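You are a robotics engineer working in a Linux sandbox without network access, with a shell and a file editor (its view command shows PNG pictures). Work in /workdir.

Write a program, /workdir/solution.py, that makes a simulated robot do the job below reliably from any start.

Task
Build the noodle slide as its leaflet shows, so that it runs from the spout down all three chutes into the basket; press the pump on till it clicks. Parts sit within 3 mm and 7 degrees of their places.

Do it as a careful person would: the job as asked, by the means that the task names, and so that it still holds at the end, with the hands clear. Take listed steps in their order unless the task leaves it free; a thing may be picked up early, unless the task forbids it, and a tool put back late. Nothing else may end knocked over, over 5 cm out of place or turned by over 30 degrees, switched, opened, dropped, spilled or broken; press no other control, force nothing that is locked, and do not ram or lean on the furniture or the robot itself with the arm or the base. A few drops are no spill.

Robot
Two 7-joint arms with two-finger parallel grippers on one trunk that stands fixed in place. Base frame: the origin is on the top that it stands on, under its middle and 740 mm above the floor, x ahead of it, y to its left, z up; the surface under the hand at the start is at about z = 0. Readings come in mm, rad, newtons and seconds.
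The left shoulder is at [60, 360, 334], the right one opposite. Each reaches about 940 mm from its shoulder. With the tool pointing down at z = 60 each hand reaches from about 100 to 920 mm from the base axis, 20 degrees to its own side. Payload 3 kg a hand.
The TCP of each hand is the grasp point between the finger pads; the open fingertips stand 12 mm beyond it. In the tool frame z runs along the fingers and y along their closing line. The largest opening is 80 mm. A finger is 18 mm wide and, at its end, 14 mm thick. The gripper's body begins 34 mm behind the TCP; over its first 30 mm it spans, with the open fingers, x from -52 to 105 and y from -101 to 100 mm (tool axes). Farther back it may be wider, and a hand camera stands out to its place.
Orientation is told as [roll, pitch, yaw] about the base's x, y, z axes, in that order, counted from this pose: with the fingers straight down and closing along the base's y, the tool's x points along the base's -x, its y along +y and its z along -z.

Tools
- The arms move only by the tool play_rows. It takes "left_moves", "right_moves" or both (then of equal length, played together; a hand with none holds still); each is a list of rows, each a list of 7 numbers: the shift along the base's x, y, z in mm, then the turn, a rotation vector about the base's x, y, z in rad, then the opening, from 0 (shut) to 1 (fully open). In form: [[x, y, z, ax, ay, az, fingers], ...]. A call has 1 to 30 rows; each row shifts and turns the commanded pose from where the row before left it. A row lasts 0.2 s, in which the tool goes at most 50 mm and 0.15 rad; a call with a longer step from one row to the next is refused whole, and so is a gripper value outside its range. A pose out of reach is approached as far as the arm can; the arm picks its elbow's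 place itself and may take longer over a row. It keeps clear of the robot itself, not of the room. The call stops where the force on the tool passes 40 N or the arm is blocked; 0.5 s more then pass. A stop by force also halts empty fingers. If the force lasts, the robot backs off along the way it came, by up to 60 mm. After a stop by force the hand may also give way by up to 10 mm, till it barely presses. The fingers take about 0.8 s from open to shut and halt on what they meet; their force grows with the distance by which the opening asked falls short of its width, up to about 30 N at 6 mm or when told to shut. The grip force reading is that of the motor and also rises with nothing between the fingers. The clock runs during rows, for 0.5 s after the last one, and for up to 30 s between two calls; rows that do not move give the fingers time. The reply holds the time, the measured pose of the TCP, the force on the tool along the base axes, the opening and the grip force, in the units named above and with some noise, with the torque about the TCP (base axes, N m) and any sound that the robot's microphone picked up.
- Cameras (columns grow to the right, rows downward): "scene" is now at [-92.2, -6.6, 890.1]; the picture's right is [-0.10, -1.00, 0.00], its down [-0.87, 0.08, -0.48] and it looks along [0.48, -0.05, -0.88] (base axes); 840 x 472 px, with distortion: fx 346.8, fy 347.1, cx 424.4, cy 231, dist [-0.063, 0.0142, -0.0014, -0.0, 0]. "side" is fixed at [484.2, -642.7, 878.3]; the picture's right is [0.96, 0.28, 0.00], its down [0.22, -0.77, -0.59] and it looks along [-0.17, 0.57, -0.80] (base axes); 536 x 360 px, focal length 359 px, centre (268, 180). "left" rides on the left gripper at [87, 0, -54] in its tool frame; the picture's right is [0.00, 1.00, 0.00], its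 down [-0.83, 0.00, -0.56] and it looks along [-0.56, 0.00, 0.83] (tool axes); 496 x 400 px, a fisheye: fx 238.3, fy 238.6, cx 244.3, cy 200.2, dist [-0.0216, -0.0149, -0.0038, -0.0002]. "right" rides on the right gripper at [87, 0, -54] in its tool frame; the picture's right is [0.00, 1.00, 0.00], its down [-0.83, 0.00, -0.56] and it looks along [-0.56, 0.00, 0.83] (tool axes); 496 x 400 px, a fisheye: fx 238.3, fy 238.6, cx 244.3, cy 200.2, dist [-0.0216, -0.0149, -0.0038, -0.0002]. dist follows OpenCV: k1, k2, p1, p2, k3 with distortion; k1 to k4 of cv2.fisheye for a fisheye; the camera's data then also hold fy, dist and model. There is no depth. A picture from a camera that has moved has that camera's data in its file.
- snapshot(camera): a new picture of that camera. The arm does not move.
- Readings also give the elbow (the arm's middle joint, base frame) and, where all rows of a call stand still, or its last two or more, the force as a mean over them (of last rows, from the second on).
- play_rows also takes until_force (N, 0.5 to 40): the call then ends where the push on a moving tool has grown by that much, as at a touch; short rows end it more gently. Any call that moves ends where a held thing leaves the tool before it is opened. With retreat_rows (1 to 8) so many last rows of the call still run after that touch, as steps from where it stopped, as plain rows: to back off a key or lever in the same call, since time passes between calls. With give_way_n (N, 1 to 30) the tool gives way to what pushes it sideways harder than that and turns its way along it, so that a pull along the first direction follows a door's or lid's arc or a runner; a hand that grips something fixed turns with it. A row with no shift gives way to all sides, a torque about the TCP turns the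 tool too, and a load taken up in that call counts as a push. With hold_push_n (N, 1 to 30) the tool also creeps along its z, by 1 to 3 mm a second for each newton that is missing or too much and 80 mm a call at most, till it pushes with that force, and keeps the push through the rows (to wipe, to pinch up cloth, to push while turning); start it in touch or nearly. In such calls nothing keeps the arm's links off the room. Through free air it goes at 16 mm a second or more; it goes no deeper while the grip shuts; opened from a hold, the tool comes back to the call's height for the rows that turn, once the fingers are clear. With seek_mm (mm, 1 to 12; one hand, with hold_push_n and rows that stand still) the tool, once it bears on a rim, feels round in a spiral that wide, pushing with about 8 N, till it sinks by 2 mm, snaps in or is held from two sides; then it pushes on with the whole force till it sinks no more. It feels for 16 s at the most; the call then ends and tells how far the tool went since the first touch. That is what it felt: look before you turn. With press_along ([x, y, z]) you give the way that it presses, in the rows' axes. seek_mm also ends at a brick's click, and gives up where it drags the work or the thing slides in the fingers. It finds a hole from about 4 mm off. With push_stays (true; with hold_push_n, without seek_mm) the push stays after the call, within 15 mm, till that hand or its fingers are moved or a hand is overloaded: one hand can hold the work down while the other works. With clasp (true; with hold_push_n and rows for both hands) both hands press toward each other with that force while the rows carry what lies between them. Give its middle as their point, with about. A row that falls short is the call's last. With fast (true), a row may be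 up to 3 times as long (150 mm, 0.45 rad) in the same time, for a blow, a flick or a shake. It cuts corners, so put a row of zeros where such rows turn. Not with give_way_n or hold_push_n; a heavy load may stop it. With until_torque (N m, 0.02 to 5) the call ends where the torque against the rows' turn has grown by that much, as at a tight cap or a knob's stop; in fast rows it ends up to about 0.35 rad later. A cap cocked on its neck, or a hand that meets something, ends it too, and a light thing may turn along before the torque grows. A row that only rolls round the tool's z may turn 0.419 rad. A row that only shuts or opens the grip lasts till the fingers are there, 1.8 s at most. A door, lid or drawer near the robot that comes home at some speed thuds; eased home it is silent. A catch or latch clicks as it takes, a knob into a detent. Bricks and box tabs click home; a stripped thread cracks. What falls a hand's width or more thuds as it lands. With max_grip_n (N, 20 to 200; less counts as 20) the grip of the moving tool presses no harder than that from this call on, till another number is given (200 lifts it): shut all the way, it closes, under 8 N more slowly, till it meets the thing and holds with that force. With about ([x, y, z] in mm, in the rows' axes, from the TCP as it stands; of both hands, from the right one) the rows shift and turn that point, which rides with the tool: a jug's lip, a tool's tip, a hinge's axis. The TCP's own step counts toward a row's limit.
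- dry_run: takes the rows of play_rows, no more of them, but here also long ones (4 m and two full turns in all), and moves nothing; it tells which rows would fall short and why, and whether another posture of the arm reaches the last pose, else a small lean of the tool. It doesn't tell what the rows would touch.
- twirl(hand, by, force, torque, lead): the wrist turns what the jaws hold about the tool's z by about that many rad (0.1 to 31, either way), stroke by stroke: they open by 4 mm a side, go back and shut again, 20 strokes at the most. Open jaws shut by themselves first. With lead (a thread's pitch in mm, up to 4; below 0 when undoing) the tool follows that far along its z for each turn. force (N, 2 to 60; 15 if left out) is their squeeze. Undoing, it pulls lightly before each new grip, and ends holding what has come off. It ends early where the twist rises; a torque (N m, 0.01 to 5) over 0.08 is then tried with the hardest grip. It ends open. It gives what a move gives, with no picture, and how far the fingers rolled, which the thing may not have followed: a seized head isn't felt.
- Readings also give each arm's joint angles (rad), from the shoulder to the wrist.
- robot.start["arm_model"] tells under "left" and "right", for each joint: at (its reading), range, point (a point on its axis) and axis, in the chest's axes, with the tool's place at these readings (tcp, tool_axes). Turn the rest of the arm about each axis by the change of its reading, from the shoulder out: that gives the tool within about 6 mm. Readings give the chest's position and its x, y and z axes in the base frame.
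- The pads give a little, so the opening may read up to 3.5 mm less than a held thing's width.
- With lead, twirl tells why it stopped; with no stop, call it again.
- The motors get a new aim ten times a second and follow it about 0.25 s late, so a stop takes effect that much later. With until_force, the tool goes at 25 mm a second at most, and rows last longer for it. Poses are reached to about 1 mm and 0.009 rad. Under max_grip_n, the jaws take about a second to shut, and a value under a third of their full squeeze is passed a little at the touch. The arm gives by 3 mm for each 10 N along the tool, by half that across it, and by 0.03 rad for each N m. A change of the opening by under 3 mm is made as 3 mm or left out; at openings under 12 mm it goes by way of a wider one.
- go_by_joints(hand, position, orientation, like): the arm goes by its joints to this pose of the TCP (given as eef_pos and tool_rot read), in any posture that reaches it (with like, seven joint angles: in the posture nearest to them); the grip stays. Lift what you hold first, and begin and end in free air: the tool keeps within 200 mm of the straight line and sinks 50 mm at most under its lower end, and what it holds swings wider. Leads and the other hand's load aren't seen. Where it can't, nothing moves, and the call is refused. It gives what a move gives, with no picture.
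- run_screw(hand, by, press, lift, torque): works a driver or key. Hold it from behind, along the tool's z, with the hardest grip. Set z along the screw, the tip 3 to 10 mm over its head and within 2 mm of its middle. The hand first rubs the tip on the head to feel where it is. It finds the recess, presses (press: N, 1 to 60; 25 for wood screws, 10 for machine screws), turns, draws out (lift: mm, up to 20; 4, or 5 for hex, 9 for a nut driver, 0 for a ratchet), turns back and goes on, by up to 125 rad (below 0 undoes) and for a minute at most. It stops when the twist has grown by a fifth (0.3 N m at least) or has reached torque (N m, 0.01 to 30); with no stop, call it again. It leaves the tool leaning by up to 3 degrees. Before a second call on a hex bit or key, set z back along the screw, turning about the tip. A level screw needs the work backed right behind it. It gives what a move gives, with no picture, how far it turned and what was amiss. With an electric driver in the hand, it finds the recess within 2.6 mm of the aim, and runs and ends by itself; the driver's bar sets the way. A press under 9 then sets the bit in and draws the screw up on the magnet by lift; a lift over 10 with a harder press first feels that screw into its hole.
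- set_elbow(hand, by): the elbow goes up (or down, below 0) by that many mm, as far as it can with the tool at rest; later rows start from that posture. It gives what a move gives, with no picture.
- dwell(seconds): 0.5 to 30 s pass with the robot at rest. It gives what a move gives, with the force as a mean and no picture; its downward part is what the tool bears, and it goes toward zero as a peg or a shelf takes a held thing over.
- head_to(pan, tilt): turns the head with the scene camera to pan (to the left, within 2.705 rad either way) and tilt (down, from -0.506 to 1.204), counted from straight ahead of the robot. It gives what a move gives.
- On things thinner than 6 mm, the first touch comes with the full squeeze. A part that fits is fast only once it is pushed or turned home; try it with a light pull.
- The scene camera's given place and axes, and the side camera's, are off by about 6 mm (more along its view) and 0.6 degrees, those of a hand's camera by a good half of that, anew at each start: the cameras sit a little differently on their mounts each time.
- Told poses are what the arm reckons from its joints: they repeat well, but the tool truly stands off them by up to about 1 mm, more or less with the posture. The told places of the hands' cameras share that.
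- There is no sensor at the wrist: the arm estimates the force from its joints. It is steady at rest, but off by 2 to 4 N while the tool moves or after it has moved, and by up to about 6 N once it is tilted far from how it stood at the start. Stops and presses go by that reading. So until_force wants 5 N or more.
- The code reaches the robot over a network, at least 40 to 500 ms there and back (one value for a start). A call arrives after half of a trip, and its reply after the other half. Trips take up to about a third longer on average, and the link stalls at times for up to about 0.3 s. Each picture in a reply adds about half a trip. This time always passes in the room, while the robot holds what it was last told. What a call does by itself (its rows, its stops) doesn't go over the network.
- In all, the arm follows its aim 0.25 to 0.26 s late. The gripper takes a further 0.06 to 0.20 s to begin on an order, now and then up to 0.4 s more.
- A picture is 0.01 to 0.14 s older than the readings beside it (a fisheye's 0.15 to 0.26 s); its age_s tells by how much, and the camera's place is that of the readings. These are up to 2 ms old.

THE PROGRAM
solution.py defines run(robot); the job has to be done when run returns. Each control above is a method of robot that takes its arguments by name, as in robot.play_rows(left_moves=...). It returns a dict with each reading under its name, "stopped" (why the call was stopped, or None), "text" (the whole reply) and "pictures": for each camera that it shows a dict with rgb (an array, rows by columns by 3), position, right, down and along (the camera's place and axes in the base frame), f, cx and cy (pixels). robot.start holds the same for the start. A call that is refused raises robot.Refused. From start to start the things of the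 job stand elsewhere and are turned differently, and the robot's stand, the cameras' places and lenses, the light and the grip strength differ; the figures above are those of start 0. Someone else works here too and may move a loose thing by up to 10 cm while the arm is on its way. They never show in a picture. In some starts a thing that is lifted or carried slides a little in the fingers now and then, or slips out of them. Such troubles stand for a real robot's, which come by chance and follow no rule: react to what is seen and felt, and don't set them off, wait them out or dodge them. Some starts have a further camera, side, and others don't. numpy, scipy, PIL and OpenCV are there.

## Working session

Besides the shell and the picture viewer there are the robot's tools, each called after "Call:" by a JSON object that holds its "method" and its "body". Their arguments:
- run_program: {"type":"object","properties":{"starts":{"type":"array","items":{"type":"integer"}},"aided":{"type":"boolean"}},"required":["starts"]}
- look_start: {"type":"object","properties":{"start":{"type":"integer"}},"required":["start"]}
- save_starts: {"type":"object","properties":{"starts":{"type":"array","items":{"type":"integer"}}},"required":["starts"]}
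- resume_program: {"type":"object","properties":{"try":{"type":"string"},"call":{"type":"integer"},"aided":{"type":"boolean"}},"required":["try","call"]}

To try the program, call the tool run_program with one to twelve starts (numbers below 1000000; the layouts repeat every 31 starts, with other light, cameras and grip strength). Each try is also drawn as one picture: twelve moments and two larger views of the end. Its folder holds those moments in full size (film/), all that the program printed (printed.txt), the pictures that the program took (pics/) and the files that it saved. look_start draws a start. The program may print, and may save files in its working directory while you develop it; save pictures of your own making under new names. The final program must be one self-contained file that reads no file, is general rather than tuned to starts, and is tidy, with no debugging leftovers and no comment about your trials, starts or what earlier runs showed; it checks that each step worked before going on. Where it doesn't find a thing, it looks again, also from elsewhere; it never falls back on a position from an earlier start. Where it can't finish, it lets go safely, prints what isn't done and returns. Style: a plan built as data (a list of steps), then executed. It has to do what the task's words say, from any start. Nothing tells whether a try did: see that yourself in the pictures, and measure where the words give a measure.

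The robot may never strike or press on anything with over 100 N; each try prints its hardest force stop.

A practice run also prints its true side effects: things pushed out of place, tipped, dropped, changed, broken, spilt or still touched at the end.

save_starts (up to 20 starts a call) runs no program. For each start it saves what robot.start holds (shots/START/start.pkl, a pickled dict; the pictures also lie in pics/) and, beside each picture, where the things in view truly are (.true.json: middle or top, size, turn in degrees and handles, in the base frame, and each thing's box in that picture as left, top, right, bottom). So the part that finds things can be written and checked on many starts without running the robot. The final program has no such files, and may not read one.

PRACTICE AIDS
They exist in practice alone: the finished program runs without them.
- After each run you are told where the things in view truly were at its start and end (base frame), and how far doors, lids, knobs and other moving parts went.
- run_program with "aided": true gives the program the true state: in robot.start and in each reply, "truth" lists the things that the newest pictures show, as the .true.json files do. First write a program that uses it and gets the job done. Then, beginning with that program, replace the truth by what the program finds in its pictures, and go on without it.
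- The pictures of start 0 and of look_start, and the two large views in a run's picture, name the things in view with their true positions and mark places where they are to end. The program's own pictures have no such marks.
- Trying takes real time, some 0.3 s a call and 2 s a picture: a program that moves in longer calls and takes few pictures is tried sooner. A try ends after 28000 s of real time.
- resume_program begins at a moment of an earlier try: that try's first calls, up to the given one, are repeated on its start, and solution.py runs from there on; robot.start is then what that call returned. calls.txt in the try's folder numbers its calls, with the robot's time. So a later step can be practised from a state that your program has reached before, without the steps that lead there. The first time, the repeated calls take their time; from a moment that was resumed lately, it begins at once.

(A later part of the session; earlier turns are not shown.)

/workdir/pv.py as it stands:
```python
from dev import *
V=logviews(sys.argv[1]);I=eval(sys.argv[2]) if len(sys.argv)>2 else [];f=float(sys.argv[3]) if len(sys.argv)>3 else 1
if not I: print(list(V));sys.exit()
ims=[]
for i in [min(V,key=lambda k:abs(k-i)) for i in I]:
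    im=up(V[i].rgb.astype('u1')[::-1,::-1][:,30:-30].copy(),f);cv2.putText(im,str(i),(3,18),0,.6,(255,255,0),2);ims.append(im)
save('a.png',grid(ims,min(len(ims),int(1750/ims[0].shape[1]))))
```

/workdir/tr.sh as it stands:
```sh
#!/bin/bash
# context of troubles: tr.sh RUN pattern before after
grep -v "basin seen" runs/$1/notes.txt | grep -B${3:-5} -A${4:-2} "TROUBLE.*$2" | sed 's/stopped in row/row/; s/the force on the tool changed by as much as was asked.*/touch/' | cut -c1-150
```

Call:
{"method": "run_program", "body": {"starts": [263,294,239,240,241,242,243,244]}}

```text
start 263: the program ran to its end; ended at 1067 s after 475 calls; force stops 1, the hardest at 40 N; side effects: none; picture: runs/046_start263/film.png
truly, at the start (base frame, mm): noodle slide basin middle [376.0, -31.0, 25.0], turned -4.0 degrees; bamboo joint middle [165.0, -240.0, 15.0], turned 86.0 degrees; bamboo chute middle [213.0, 186.0, 32.0], turned 10.0 degrees; bamboo joint middle [404.0, -431.0, 36.0], turned -30.0 degrees; bamboo joint middle [241.0, -263.0, 36.0], turned 99.0 degrees; bamboo chute middle [369.0, 364.0, 32.0], turned -76.0 degrees; bamboo joint middle [398.0, -316.0, 36.0], turned 107.0 degrees; bamboo joint middle [503.0, -186.0, 36.0], turned 50.0 degrees; bamboo joint middle [260.0, -327.0, 36.0], turned -147.0 degrees; bamboo chute middle [522.0, 330.0, 24.0], turned -99.0 degrees; noodle basket middle [400.0, -234.0, 33.0], turned -91.0 degrees; spring onion dish middle [214.0, -480.0, 19.0], turned 63.0 degrees; riser pipe middle [465.0, -405.0, 85.0], turned -90.0 degrees; water spout middle [257.0, 406.0, 26.0], turned -27.0 degrees; water pump middle [313.0, -420.0, 28.0], turned 145.0 degrees; noodle slide leaflet middle [650.0, -24.0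, 133.0], turned -93.0 degrees
truly, at the end (base frame, mm): noodle slide basin middle [377.0, -31.0, 25.0], turned -4.0 degrees; bamboo joint middle [384.0, 39.0, 148.0], turned -3.0 degrees; bamboo chute middle [410.0, -103.0, 102.0], turned 176.0 degrees; bamboo joint middle [384.0, 39.0, 106.0], turned -94.0 degrees; bamboo joint middle [468.0, -19.0, 64.0], turned 175.0 degrees; bamboo chute middle [383.0, 39.0, 186.0], turned -3.0 degrees; bamboo joint middle [468.0, -19.0, 106.0], turned 175.0 degrees; bamboo joint middle [410.0, -103.0, 64.0], turned 86.0 degrees; bamboo joint middle [384.0, 39.0, 64.0], turned -5.0 degrees; bamboo chute middle [468.0, -19.0, 144.0], turned -94.0 degrees; noodle basket middle [298.0, -88.0, 29.0], turned -44.0 degrees; spring onion dish middle [347.0, -21.0, 53.0], turned 86.0 degrees; riser pipe middle [273.0, 46.0, 158.0], turned 88.0 degrees; water spout middle [291.0, 45.0, 239.0], turned -2.0 degrees; water pump middle [273.0, 46.0, 66.0], turned -3.0 degrees
fit pump (black post): the pump is not where it was
The slide is built.
calls 475 pics 107 cpu 154 clock [1066.9]

start 294: the program ran to its end; ended at 1020 s after 456 calls; force stops 1, the hardest at 40 N; side effects: none; picture: runs/046_start294/film.png
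truly, at the start (base frame, mm): noodle slide basin middle [376.0, -31.0, 25.0], turned -4.0 degrees; bamboo joint middle [165.0, -240.0, 15.0], turned 86.0 degrees; bamboo chute middle [213.0, 186.0, 32.0], turned 10.0 degrees; bamboo joint middle [404.0, -431.0, 36.0], turned -30.0 degrees; bamboo joint middle [241.0, -263.0, 36.0], turned 99.0 degrees; bamboo chute middle [369.0, 364.0, 32.0], turned -76.0 degrees; bamboo joint middle [398.0, -316.0, 36.0], turned 107.0 degrees; bamboo joint middle [503.0, -186.0, 36.0], turned 50.0 degrees; bamboo joint middle [260.0, -327.0, 36.0], turned -147.0 degrees; bamboo chute middle [522.0, 330.0, 24.0], turned -99.0 degrees; noodle basket middle [400.0, -234.0, 33.0], turned -91.0 degrees; spring onion dish middle [214.0, -480.0, 19.0], turned 63.0 degrees; riser pipe middle [465.0, -405.0, 85.0], turned -90.0 degrees; water spout middle [257.0, 406.0, 26.0], turned -27.0 degrees; water pump middle [313.0, -420.0, 28.0], turned 145.0 degrees; noodle slide leaflet middle [650.0, -24.0, 133.0], turned -93.0 degrees
truly, at the end (base frame, mm): noodle slide basin middle [377.0, -31.0, 25.0], turned -4.0 degrees; bamboo joint middle [384.0, 39.0, 148.0], turned -3.0 degrees; bamboo chute middle [410.0, -103.0, 102.0], turned 177.0 degrees; bamboo joint middle [383.0, 39.0, 106.0], turned -93.0 degrees; bamboo joint middle [468.0, -19.0, 64.0], turned 177.0 degrees; bamboo chute middle [383.0, 39.0, 186.0], turned -3.0 degrees; bamboo joint middle [467.0, -20.0, 106.0], turned 177.0 degrees; bamboo joint middle [409.0, -103.0, 64.0], turned 87.0 degrees; bamboo joint middle [383.0, 39.0, 64.0], turned -3.0 degrees; bamboo chute middle [467.0, -19.0, 144.0], turned -93.0 degrees; noodle basket middle [298.0, -87.0, 29.0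], turned -43.0 degrees; spring onion dish middle [347.0, -21.0, 53.0], turned -94.0 degrees; riser pipe middle [273.0, 46.0, 158.0], turned -4.0 degrees; water spout middle [291.0, 45.0, 239.0], turned -4.0 degrees; water pump middle [273.0, 46.0, 66.0], turned -4.0 degrees
fit pump (black post): the pump is not where it was
The slide is built.
calls 456 pics 104 cpu 172 clock [1019.7]

start 239: the program ran to its end; ended at 1026 s after 474 calls; force stops 0; side effects: none; picture: runs/046_start239/film.png
truly, at the start (base frame, mm): noodle slide basin middle [343.0, -6.0, 25.0], turned -89.0 degrees; bamboo joint middle [157.0, -263.0, 15.0], turned 93.0 degrees; bamboo chute middle [238.0, 255.0, 32.0], turned -134.0 degrees; bamboo joint middle [376.0, -489.0, 15.0], turned 176.0 degrees; bamboo joint middle [247.0, -412.0, 36.0], turned 87.0 degrees; bamboo chute middle [366.0, 266.0, 32.0], turned -92.0 degrees; bamboo joint middle [494.0, -241.0, 36.0], turned 157.0 degrees; bamboo joint middle [243.0, -187.0, 36.0], turned -11.0 degrees; bamboo joint middle [288.0, -323.0, 36.0], turned -64.0 degrees; bamboo chute middle [539.0, 266.0, 25.0], turned -178.0 degrees; noodle basket middle [394.0, -217.0, 33.0], turned -115.0 degrees; spring onion dish middle [458.0, -320.0, 25.0], turned 156.0 degrees; riser pipe middle [465.0, -405.0, 85.0], turned -90.0 degrees; water spout middle [513.0, 412.0, 26.0], turned 30.0 degrees; water pump middle [398.0, -397.0, 28.0], turned -172.0 degrees; noodle slide leaflet middle [648.0, -19.0, 133.0], turned -87.0 degrees
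truly, at the end (base frame, mm): noodle slide basin middle [343.0, -6.0, 25.0], turned -89.0 degrees; bamboo joint middle [413.0, -8.0, 148.0], turned -87.0 degrees; bamboo chute middle [362.0, -96.0, 144.0], turned -178.0 degrees; bamboo joint middle [413.0, -8.0, 106.0], turned -178.0 degrees; bamboo joint middle [413.0, -8.0, 64.0], turned -178.0 degrees; bamboo chute middle [273.0, -46.0, 102.0], turned 91.0 degrees; bamboo joint middle [361.0, -96.0, 64.0], turned -179.0 degrees; bamboo joint middle [273.0, -45.0, 64.0], turned 1.0 degrees; bamboo joint middle [361.0, -96.0, 106.0], turned -88.0 degrees; bamboo chute middle [413.0, -7.0, 186.0], turned -88.0 degrees; noodle basket middle [280.0, 68.0, 29.0], turned -104.0 degrees; spring onion dish middle [350.0, 24.0, 53.0], turned -89.0 degrees; riser pipe middle [411.0, 102.0, 158.0], turned 1.0 degrees; water spout middle [411.0, 85.0, 239.0], turned -89.0 degrees; water pump middle [411.0, 102.0, 66.0], turned 0.0 degrees
fit pump (black post): the pump is not where it was
The slide is built.
calls 474 pics 110 cpu 148 clock [1025.6]

start 240: the program ran to its end; ended at 1121 s after 513 calls; force stops 0; side effects: none; picture: runs/046_start240/film.png
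truly, at the start (base frame, mm): noodle slide basin middle [343.0, 194.0, 25.0], turned -91.0 degrees; bamboo joint middle [166.0, -56.0, 15.0], turned -90.0 degrees; bamboo chute middle [160.0, 489.0, 20.0], turned 134.0 degrees; bamboo joint middle [151.0, -208.0, 15.0], turned 88.0 degrees; bamboo joint middle [231.0, -158.0, 36.0], turned 81.0 degrees; bamboo chute middle [344.0, 530.0, 32.0], turned -114.0 degrees; bamboo joint middle [386.0, -218.0, 36.0], turned 139.0 degrees; bamboo joint middle [481.0, -156.0, 36.0], turned 127.0 degrees; bamboo joint middle [546.0, -251.0, 15.0], turned -91.0 degrees; bamboo chute middle [395.0, 389.0, 32.0], turned 1.0 degrees; noodle basket middle [465.0, -31.0, 33.0], turned -2.0 degrees; spring onion dish middle [349.0, -109.0, 25.0], turned 54.0 degrees; riser pipe middle [464.0, -224.0, 85.0], turned -94.0 degrees; water spout middle [477.0, 590.0, 26.0], turned 177.0 degrees; water pump middle [302.0, -255.0, 28.0], turned -59.0 degrees; noodle slide leaflet middle [650.0, 175.0, 133.0], turned -87.0 degrees
truly, at the end (base frame, mm): noodle slide basin middle [343.0, 194.0, 25.0], turned -91.0 degrees; bamboo joint middle [413.0, 191.0, 64.0], turned -1.0 degrees; bamboo chute middle [413.0, 192.0, 186.0], turned -90.0 degrees; bamboo joint middle [413.0, 191.0, 148.0], turned -91.0 degrees; bamboo joint middle [272.0, 158.0, 64.0], turned 89.0 degrees; bamboo chute middle [360.0, 104.0, 144.0], turned 179.0 degrees; bamboo joint middle [359.0, 104.0, 106.0], turned 179.0 degrees; bamboo joint middle [359.0, 104.0, 64.0], turned 89.0 degrees; bamboo joint middle [412.0, 191.0, 106.0], turned -91.0 degrees; bamboo chute middle [273.0, 157.0, 102.0], turned 89.0 degrees; noodle basket middle [283.0, 271.0, 29.0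], turned 24.0 degrees; spring onion dish middle [351.0, 224.0, 53.0], turned 91.0 degrees; riser pipe middle [415.0, 301.0, 158.0], turned -90.0 degrees; water spout middle [415.0, 283.0, 239.0], turned -90.0 degrees; water pump middle [415.0, 301.0, 66.0], turned -1.0 degrees
fit pump (black post): the pump is not where it was
fit joint (third green post): the joint has slid in the fingers
fit spout (black post): the fingers did not get hold of the spout
fit spout (black post): the spout has slid in the fingers
The slide is built.
calls 513 pics 117 cpu 138 clock [1121.4]

start 241: the program ran to its end; ended at 1701 s after 705 calls; force stops 0; side effects: none; picture: runs/046_start241/film.png
truly, at the start (base frame, mm): noodle slide basin middle [345.0, 200.0, 25.0], turned -92.0 degrees; bamboo joint middle [159.0, -134.0, 15.0], turned 90.0 degrees; bamboo chute middle [226.0, 450.0, 32.0], turned 30.0 degrees; bamboo joint middle [161.0, -276.0, 15.0], turned 127.0 degrees; bamboo joint middle [449.0, -132.0, 36.0], turned 140.0 degrees; bamboo chute middle [232.0, 611.0, 32.0], turned -152.0 degrees; bamboo joint middle [165.0, -181.0, 15.0], turned -95.0 degrees; bamboo joint middle [383.0, 41.0, 28.0], turned 5.0 degrees; bamboo joint middle [547.0, -236.0, 15.0], turned -91.0 degrees; bamboo chute middle [466.0, 530.0, 32.0], turned 5.0 degrees; noodle basket middle [455.0, -35.0, 33.0], turned -90.0 degrees; spring onion dish middle [308.0, -182.0, 25.0], turned 102.0 degrees; riser pipe middle [465.0, -205.0, 85.0], turned -90.0 degrees; water spout middle [450.0, 419.0, 26.0], turned -54.0 degrees; water pump middle [416.0, -236.0, 28.0], turned -125.0 degrees; noodle slide leaflet middle [638.0, 255.0, 133.0], turned -84.0 degrees
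truly, at the end (base frame, mm): noodle slide basin middle [345.0, 200.0, 25.0], turned -92.0 degrees; bamboo joint middle [415.0, 196.0, 148.0], turned -1.0 degrees; bamboo chute middle [415.0, 197.0, 186.0], turned -91.0 degrees; bamboo joint middle [415.0, 196.0, 64.0], turned 89.0 degrees; bamboo joint middle [274.0, 165.0, 64.0], turned 178.0 degrees; bamboo chute middle [361.0, 109.0, 144.0], turned 178.0 degrees; bamboo joint middle [415.0, 196.0, 106.0], turned 179.0 degrees; bamboo joint middle [360.0, 110.0, 64.0], turned -92.0 degrees; bamboo joint middle [360.0, 110.0, 106.0], turned 179.0 degrees; bamboo chute middle [274.0, 164.0, 102.0], turned 88.0 degrees; noodle basket middle [286.0, 278.0, 29.0], turned -42.0 degrees; spring onion dish middle [354.0, 230.0, 53.0], turned 88.0 degrees; riser pipe middle [418.0, 306.0, 158.0], turned -92.0 degrees; water spout middle [417.0, 288.0, 239.0], turned -92.0 degrees; water pump middle [418.0, 306.0, 66.0], turned -1.0 degrees
fit pump (black post): the pump is not where it was
fit chute (third green post): the chute is not where it was
fit spout (black post): the spout is not where it was
fit spout (black post): the left hand was stopped in row 7 (left hand): the held thing left the tool; the commanded pose is now the measured one
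fit spout (black post): the fingers did not get hold of the spout
fit spout (black post): the fingers did not get hold of the spout
fit spout (black post): the fingers did not get hold of the spout
fit spout (black post): the fingers did not get hold of the spout
fit spout (black post): the fingers did not get hold of the spout
The slide is built.
calls 705 pics 164 cpu 233 clock [1700.6]

start 242: the program ran to its end; ended at 902 s after 403 calls; force stops 0; side effects: none; picture: runs/046_start242/film.png
truly, at the start (base frame, mm): noodle slide basin middle [321.0, 135.0, 25.0], turned -12.0 degrees; bamboo joint middle [303.0, -124.0, 36.0], turned 73.0 degrees; bamboo chute middle [220.0, 481.0, 32.0], turned -114.0 degrees; bamboo joint middle [171.0, 5.0, 15.0], turned -96.0 degrees; bamboo joint middle [323.0, -187.0, 36.0], turned 55.0 degrees; bamboo chute middle [396.0, 382.0, 32.0], turned -22.0 degrees; bamboo joint middle [333.0, -295.0, 36.0], turned -153.0 degrees; bamboo joint middle [246.0, -163.0, 36.0], turned 10.0 degrees; bamboo joint middle [555.0, -198.0, 15.0], turned -90.0 degrees; bamboo chute middle [479.0, 566.0, 32.0], turned -84.0 degrees; noodle basket middle [466.0, -75.0, 33.0], turned 171.0 degrees; spring onion dish middle [370.0, -72.0, 25.0], turned 87.0 degrees; riser pipe middle [465.0, -255.0, 85.0], turned -90.0 degrees; water spout middle [391.0, 543.0, 27.0], turned -32.0 degrees; water pump middle [396.0, -193.0, 28.0], turned -92.0 degrees; noodle slide leaflet middle [655.0, 147.0, 133.0], turned -92.0 degrees
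truly, at the end (base frame, mm): noodle slide basin middle [321.0, 135.0, 25.0], turned -12.0 degrees; bamboo joint middle [343.0, 59.0, 64.0], turned 78.0 degrees; bamboo chute middle [413.0, 134.0, 144.0], turned -101.0 degrees; bamboo joint middle [339.0, 203.0, 148.0], turned -102.0 degrees; bamboo joint middle [413.0, 133.0, 106.0], turned 79.0 degrees; bamboo chute middle [344.0, 59.0, 102.0], turned 169.0 degrees; bamboo joint middle [338.0, 203.0, 64.0], turned -102.0 degrees; bamboo joint middle [413.0, 133.0, 64.0], turned -12.0 degrees; bamboo joint middle [338.0, 203.0, 106.0], turned -12.0 degrees; bamboo chute middle [338.0, 203.0, 186.0], turned -11.0 degrees; noodle basket middle [233.0, 90.0, 29.0], turned -142.0 degrees; spring onion dish middle [293.0, 149.0, 53.0], turned 78.0 degrees; riser pipe middle [230.0, 226.0, 158.0], turned -102.0 degrees; water spout middle [248.0, 222.0, 239.0], turned -11.0 degrees; water pump middle [230.0, 226.0, 66.0], turned 168.0 degrees
fit pump (black post): the pump is not where it was
The slide is built.
calls 403 pics 92 cpu 116 clock [902.1]

start 243: the program ran to its end; ended at 1115 s after 418 calls; force stops 0; side effects: none; picture: runs/046_start243/film.png
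truly, at the start (base frame, mm): noodle slide basin middle [291.0, 150.0, 25.0], turned -91.0 degrees; bamboo joint middle [171.0, -186.0, 36.0], turned -139.0 degrees; bamboo chute middle [140.0, 484.0, 29.0], turned 6.0 degrees; bamboo joint middle [202.0, -287.0, 36.0], turned 164.0 degrees; bamboo joint middle [271.0, -274.0, 36.0], turned -17.0 degrees; bamboo chute middle [311.0, 425.0, 32.0], turned -88.0 degrees; bamboo joint middle [152.0, -243.0, 36.0], turned -18.0 degrees; bamboo joint middle [187.0, -33.0, 36.0], turned 65.0 degrees; bamboo joint middle [323.0, -283.0, 36.0], turned -8.0 degrees; bamboo chute middle [444.0, 434.0, 32.0], turned -87.0 degrees; noodle basket middle [430.0, -92.0, 33.0], turned 171.0 degrees; spring onion dish middle [331.0, -102.0, 25.0], turned 123.0 degrees; riser pipe middle [415.0, -255.0, 85.0], turned -90.0 degrees; water spout middle [308.0, 571.0, 26.0], turned 148.0 degrees; water pump middle [411.0, -192.0, 28.0], turned 97.0 degrees; noodle slide leaflet middle [604.0, 164.0, 133.0], turned -87.0 degrees
truly, at the end (base frame, mm): noodle slide basin middle [291.0, 150.0, 25.0], turned -91.0 degrees; bamboo joint middle [308.0, 60.0, 64.0], turned 179.0 degrees; bamboo chute middle [362.0, 147.0, 186.0], turned -91.0 degrees; bamboo joint middle [361.0, 146.0, 148.0], turned 90.0 degrees; bamboo joint middle [361.0, 146.0, 64.0], turned 89.0 degrees; bamboo chute middle [221.0, 113.0, 102.0], turned 88.0 degrees; bamboo joint middle [307.0, 60.0, 106.0], turned -91.0 degrees; bamboo joint middle [221.0, 114.0, 64.0], turned 89.0 degrees; bamboo joint middle [361.0, 146.0, 106.0], turned -91.0 degrees; bamboo chute middle [308.0, 60.0, 144.0], turned -180.0 degrees; noodle basket middle [231.0, 227.0, 29.0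], turned -148.0 degrees; spring onion dish middle [300.0, 180.0, 53.0], turned 179.0 degrees; riser pipe middle [363.0, 257.0, 158.0], turned -1.0 degrees; water spout middle [363.0, 239.0, 239.0], turned -90.0 degrees; water pump middle [363.0, 257.0, 66.0], turned 179.0 degrees
fit pump (black post): the pump is not where it was
The slide is built.
calls 418 pics 98 cpu 170 clock [1115.2]

start 244: the program ran to its end; ended at 764 s after 382 calls; force stops 0; side effects: none; picture: runs/046_start244/film.png
truly, at the start (base frame, mm): noodle slide basin middle [349.0, 105.0, 25.0], turned -91.0 degrees; bamboo joint middle [372.0, -57.0, 27.0], turned 12.0 degrees; bamboo chute middle [227.0, 475.0, 32.0], turned -89.0 degrees; bamboo joint middle [491.0, -212.0, 36.0], turned 21.0 degrees; bamboo joint middle [334.0, -234.0, 36.0], turned -2.0 degrees; bamboo chute middle [353.0, 390.0, 32.0], turned -89.0 degrees; bamboo joint middle [347.0, -133.0, 36.0], turned 163.0 degrees; bamboo joint middle [267.0, -214.0, 36.0], turned 108.0 degrees; bamboo joint middle [232.0, -332.0, 36.0], turned -62.0 degrees; bamboo chute middle [453.0, 391.0, 32.0], turned -89.0 degrees; noodle basket middle [322.0, -337.0, 33.0], turned -82.0 degrees; spring onion dish middle [495.0, -132.0, 25.0], turned -98.0 degrees; riser pipe middle [465.0, -305.0, 85.0], turned -90.0 degrees; water spout middle [499.0, 533.0, 26.0], turned 48.0 degrees; water pump middle [531.0, -294.0, 20.0], turned -78.0 degrees; noodle slide leaflet middle [635.0, 127.0, 133.0], turned -90.0 degrees
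truly, at the end (base frame, mm): noodle slide basin middle [349.0, 105.0, 25.0], turned -91.0 degrees; bamboo joint middle [420.0, 101.0, 148.0], turned -1.0 degrees; bamboo chute middle [420.0, 102.0, 186.0], turned -91.0 degrees; bamboo joint middle [419.0, 101.0, 64.0], turned 89.0 degrees; bamboo joint middle [365.0, 15.0, 106.0], turned -1.0 degrees; bamboo chute middle [279.0, 68.0, 102.0], turned 90.0 degrees; bamboo joint middle [279.0, 68.0, 64.0], turned 179.0 degrees; bamboo joint middle [365.0, 14.0, 64.0], turned 89.0 degrees; bamboo joint middle [419.0, 101.0, 106.0], turned -1.0 degrees; bamboo chute middle [366.0, 15.0, 144.0], turned 179.0 degrees; noodle basket middle [289.0, 181.0, 29.0], turned -34.0 degrees; spring onion dish middle [357.0, 134.0, 53.0], turned -91.0 degrees; riser pipe middle [421.0, 212.0, 158.0], turned -92.0 degrees; water spout middle [420.0, 194.0, 239.0], turned -92.0 degrees; water pump middle [421.0, 212.0, 66.0], turned -1.0 degrees
The slide is built.
calls 382 pics 89 cpu 113 clock [764.1]
```

```bash
cd /workdir; grep -v "basin seen" runs/046_start241/notes.txt | awk '/STEP fit spout/{f=1} f' | grep -v "STEP\|loose seen" | cut -c1-140 | head -64; for s in 263 294; do ./tr.sh 046_start$s "its limit" 2 2 | cut -c1-120; done; ./tr.sh 045_start319 "left the tool" 6 0 | cut -c1-130
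```

```text
504 pick left (439.2 433.3 7.9 y-54.5 t0.0) (439.2 433.3 35.9 y-39.5 t0.0) 0.00
509 TROUBLE the spout is not where it was
521 spout (439.3 433.5 7.8 y-54.2 t0.0) 0.21 5
521 pick left (439.3 433.5 7.8 y-54.2 t0.0) (439.3 433.5 35.8 y-39.2 t0.0) 0.00
523 spout (439.2 433.7 7.7 y-54.2 t0.0) 0.20 6
526    gripped spout 27.80 27.60 <-0.1 0.1 -0.2|-0.2 0.4 0.0> [-0.9 -0.3 2.0] 
528    held seen <-0.8 0.7 -0.9|1.7 4.2 0.2> 0.24 24
528 deliver left (417.1 306.5 248.3 y-76.7 t4.2)
529    stop: stopped in row 7 (left hand): the held thing left the tool; the commanded pose is now the 
529    sound: heard thud
530 TROUBLE the left hand was stopped in row 7 (left hand): the held thing left the tool; the commanded pose is now the measured one
542 spout (365.1 470.6 21.9 y162.8 t90.2) 0.28 4
542 effort spout 3
542 pick left (365.1 470.6 21.9 y162.8 t90.2) (361.0 462.9 23.8 y62.1 t7.3) 97.50
547 spout (365.1 470.7 22.3 y163.0 t90.4) 0.26 5
549    stop: stopped in row 12 (left hand): the force on the tool changed by as much as was asked; the 
549    gripped spout 36.10 27.60 <1.1 -0.1 -10.3|-0.1 0.3 -0.4> [-0.6 -0.1 2.4] 21.48
551 TROUBLE the fingers did not get hold of the spout
564 spout (364.8 470.6 22.7 y163.6 t90.3) 0.28 4
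564 effort spout 3
564 pick left (364.8 470.6 22.7 y163.6 t90.3) (360.7 462.8 24.7 y-117.7 t7.2) 97.50
569 spout (364.7 470.9 22.8 y164.2 t91.5) 0.27 5
571    stop: stopped in row 12 (left hand): the force on the tool changed by as much as was asked; the 
571    gripped spout 36.00 27.60 <-0.6 0.4 -10.0|0.3 0.2 -0.2> [0.0 -1.2 2.6] 21.53
573 TROUBLE the fingers did not get hold of the spout
585 spout (364.8 470.7 22.9 y164.5 t90.3) 0.28 4
585 effort spout 3
585 pick left (364.8 470.7 22.9 y164.5 t90.3) (361.1 463.4 25.0 y-117.4 t22.2) 112.50
588 spout (364.7 470.9 22.9 y164.4 t91.4) 0.27 5
590    stop: stopped in row 13 (left hand): the force on the tool changed by as much as was asked; the 
590    gripped spout 35.90 27.60 <-0.1 0.4 -9.9|-0.1 0.0 0.0> [-0.1 -0.1 2.3] 19.55
592 TROUBLE the fingers did not get hold of the spout
606 spout (364.9 470.9 22.3 y163.8 t91.2) 0.30 4
606 effort spout 3
606 pick left (364.9 470.9 22.3 y163.8 t91.2) (361.2 463.7 24.5 y62.8 t21.3) 112.50
611 spout (365.0 471.3 23.0 y163.9 t93.3) 0.28 5
613    stop: stopped in row 13 (left hand): the force on the tool changed by as much as was asked; the 
613    gripped spout 36.00 27.60 <1.0 -0.1 -9.5|-0.1 -0.3 -0.1> [0.4 -0.1 2.0] 19.56
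615 TROUBLE the fingers did not get hold of the spout
628 spout (364.8 470.5 22.3 y164.1 t90.2) 0.29 4
628 effort spout 3
628 pick left (364.8 470.5 22.3 y164.1 t90.2) (361.6 464.5 25.3 y62.5 t37.3) 127.50
633 spout (364.9 470.7 22.5 y163.9 t91.1) 0.29 5
635    stop: stopped in row 14 (left hand): the force on the tool changed by as much as was asked; the 
635    gripped spout 35.90 27.60 <-0.6 -0.3 -9.2|-0.2 -0.0 -0.0> [-0.9 0.3 2.2] 17.12
637 TROUBLE the fingers did not get hold of the spout
650 spout (365.1 470.8 23.1 y164.3 t91.5) 0.31 4
650 effort spout 3
650 pick left (365.1 470.8 23.1 y164.3 t91.5) (362.8 464.5 28.9 y-115.7 t22.2) 112.50
655 spout (365.0 471.1 23.0 y164.7 t91.9) 0.28 5
658    gripped spout 26.80 27.60 <0.2 -0.3 -3.2|0.3 0.3 -0.2> [-3.0 2.1 7.5] 
660    held seen <-9.1 -2.4 0.6|-2.2 14.0 2.4> 0.18 108
660 hand over (400.0 -70.0 330.0 y-91.4 t83.6) (398.6 -88.6 354.7 y6.7 t29.8)
665    held seen <-1.0 1.2 3.2|6.4 -3.4 1.9> 0.21 108
666 hand over (400.0 -70.0 330.0 y-157.6 t57.6) (394.6 -72.5 363.1 y-45.7 t0.0)
671    held seen <1.2 -0.1 -0.3|-0.6 -1.9 -0.4> 0.20 108
674    gripped spout 27.80 27.60 <-0.3 -0.8 -0.1|0.1 0.1 0.1> [-1.2 -0.7 -1.1] 
680    held seen <-0.4 -0.5 2.9|6.4 5.1 3.4> 0.29 24
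680 deliver right (418.5 305.7 252.2 y91.5 t8.1)
682    held seen <-0.3 -0.8 2.8|-0.7 4.5 0.6> 0.26 24
685    lowered [0.6 -0.3 2.4 0.2 -0.1 0.1] [0.3 -2.4 5.1]
688    placed <0.2 0.3 0.7|-0.5 0.1 0.0> 0.29
732 joint (565.9 -113.9 14.8 y101.5 t90.8) 0.31 5
735    gripped joint 28.80 30.10 <0.2 0.4 0.6|-0.1 0.1 0.4> [-2.0 3.3 0.9] 
737    held seen <-0.1 0.3 -0.4|-0.7 -0.7 0.9> 0.34 1
737 hand over (400.0 -70.0 230.0 y118.6 t104.8) (395.8 -63.4 255.1 y-63.4 t28.9)
738    stop: row 15 (right hand): the held thing left the tool; the commanded pose is now th
738    sound: heard thud
739 TROUBLE the right hand was row 15 (right hand): the held thing left the tool; the commanded pose is now the measured one
```

```bash
cd /workdir; for s in 263 294; do grep -B3 -A2 "passed" runs/046_start$s/notes.txt | grep -v "basin seen" | cut -c1-130; echo; done; python pv.py 046_start241 "[547,655]" 1.0
```

```text
217 STEP press pump (black post) 0
221    stop: stopped in row 16 (left hand): the force on the tool changed by as much as was asked; the 
221    pressed 12 -17.01 []
222    stop: stopped in row 7 (left hand): the force on the tool passed its limit at 40 N (the readings
222    sound: heard snap
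222    pressed 18 -17.71 ['snap']

210    pressed 12 -17.15 []
211    stop: stopped in row 6 (left hand): the force on the tool changed by as much as was asked; the c
211    pressed 18 -17.25 []
212    stop: stopped in row 8 (left hand): the force on the tool passed its limit at 40 N (the readings
212    sound: heard snap
212    pressed 25 -18.25 ['snap']
```

View /workdir/tmp/a.png

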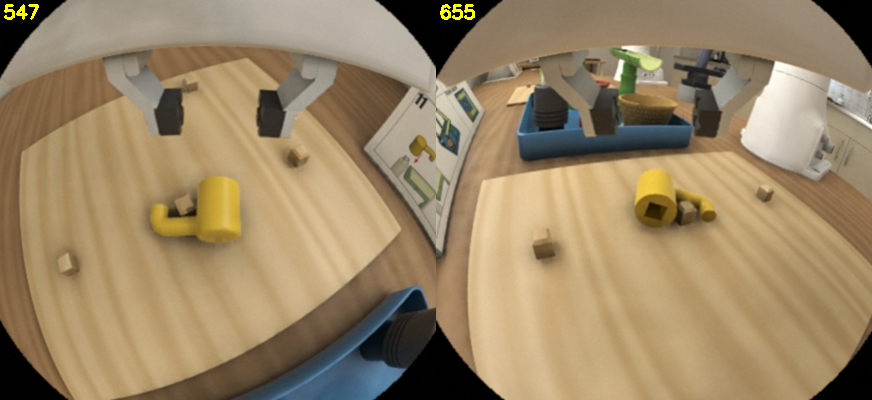

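```bash
cd /workdir && grep -n "MOST_TRIES" src/*.py && ls && wc -l src/*.py
```

```text
src/l_job.py:38:MOST_TRIES = 30         # at any one step, recoveries included
src/l_job.py:44:    while (left := [step for step in PLAN if not builder.is_done(step)]) and tries[left[0]] < MOST_TRIES:
build.py
cal2.pkl
dev.py
devtail.py
e_1.py
e_2.py
e_3.py
e_dry.py
e_dry2.py
e_res.py
e_survey.py
e_unwind.py
ed.py
exp1.py
exp2.py
explib.py
g1.py
gfit.py
lg.py
mounts.pkl
moves.pkl
ov.sh
pics
pv.py
ref.pkl
res.sh
resm.sh
rp.py
runs
shapes_dev.py
shots
solution.py
src
src_022
src_032
src_033
src_038
src_040
src_old1
src_old2
start0
sub.py
t1.py
t10.py
t11.py
t12.py
t13.py
t14.py
t15.py
t16.py
t17.py
t18.py
t19.py
t2.py
t20.py
t21.py
t22.py
t23.py
t24.py
t25.py
t26.py
t27.py
t28.py
t3.py
t30.py
t31.py
t32.py
t33.py
t34.py
t35.py
t36.py
t37.py
t38.py
t39.py
t4.py
t40.py
t41.py
t5.py
t6.py
t7.py
t8.py
t9.py
tmp
tools.py
tr.sh
u1.py
u2.py
u3.py
u4.py
u5.py
u6.py
u7.py
u8.py
u9.py
v1.py
v10.py
v11.py
v2.py
v3.py
v4.py
v5.py
v6.py
v7.py
v8.py
v9.py
w1.py
w2.py
w3.py
w4.py
w5.py
w6.py
why.py
why2.py
why3.py
x1.py
x10.py
x11.py
x12.py
x13.py
x14.py
x15.py
x16.py
x17.py
x2.py
x3.py
x4.py
x5.py
x6.py
x7.py
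x8.py
x9.py
y1.py
y2.py
y3.py
y4.py
y5.py
y6.py
y7.py
y8.py
z1.py
z2.py
z3.py
z4.py
z5.py
z6.py
z7.py
z8.py
z9.py
   108 src/a_geometry.py
   117 src/b_shapes.py
   138 src/b_tkinds.py
   198 src/c_arm.py
    35 src/d_colours.py
   100 src/d_views.py
   163 src/e_fit.py
   210 src/f_find.py
   114 src/g_rig.py
   169 src/h_room.py
   330 src/i_plan.py
   510 src/j_shop.py
   351 src/k_work.py
    82 src/l_job.py
  2625 total
```

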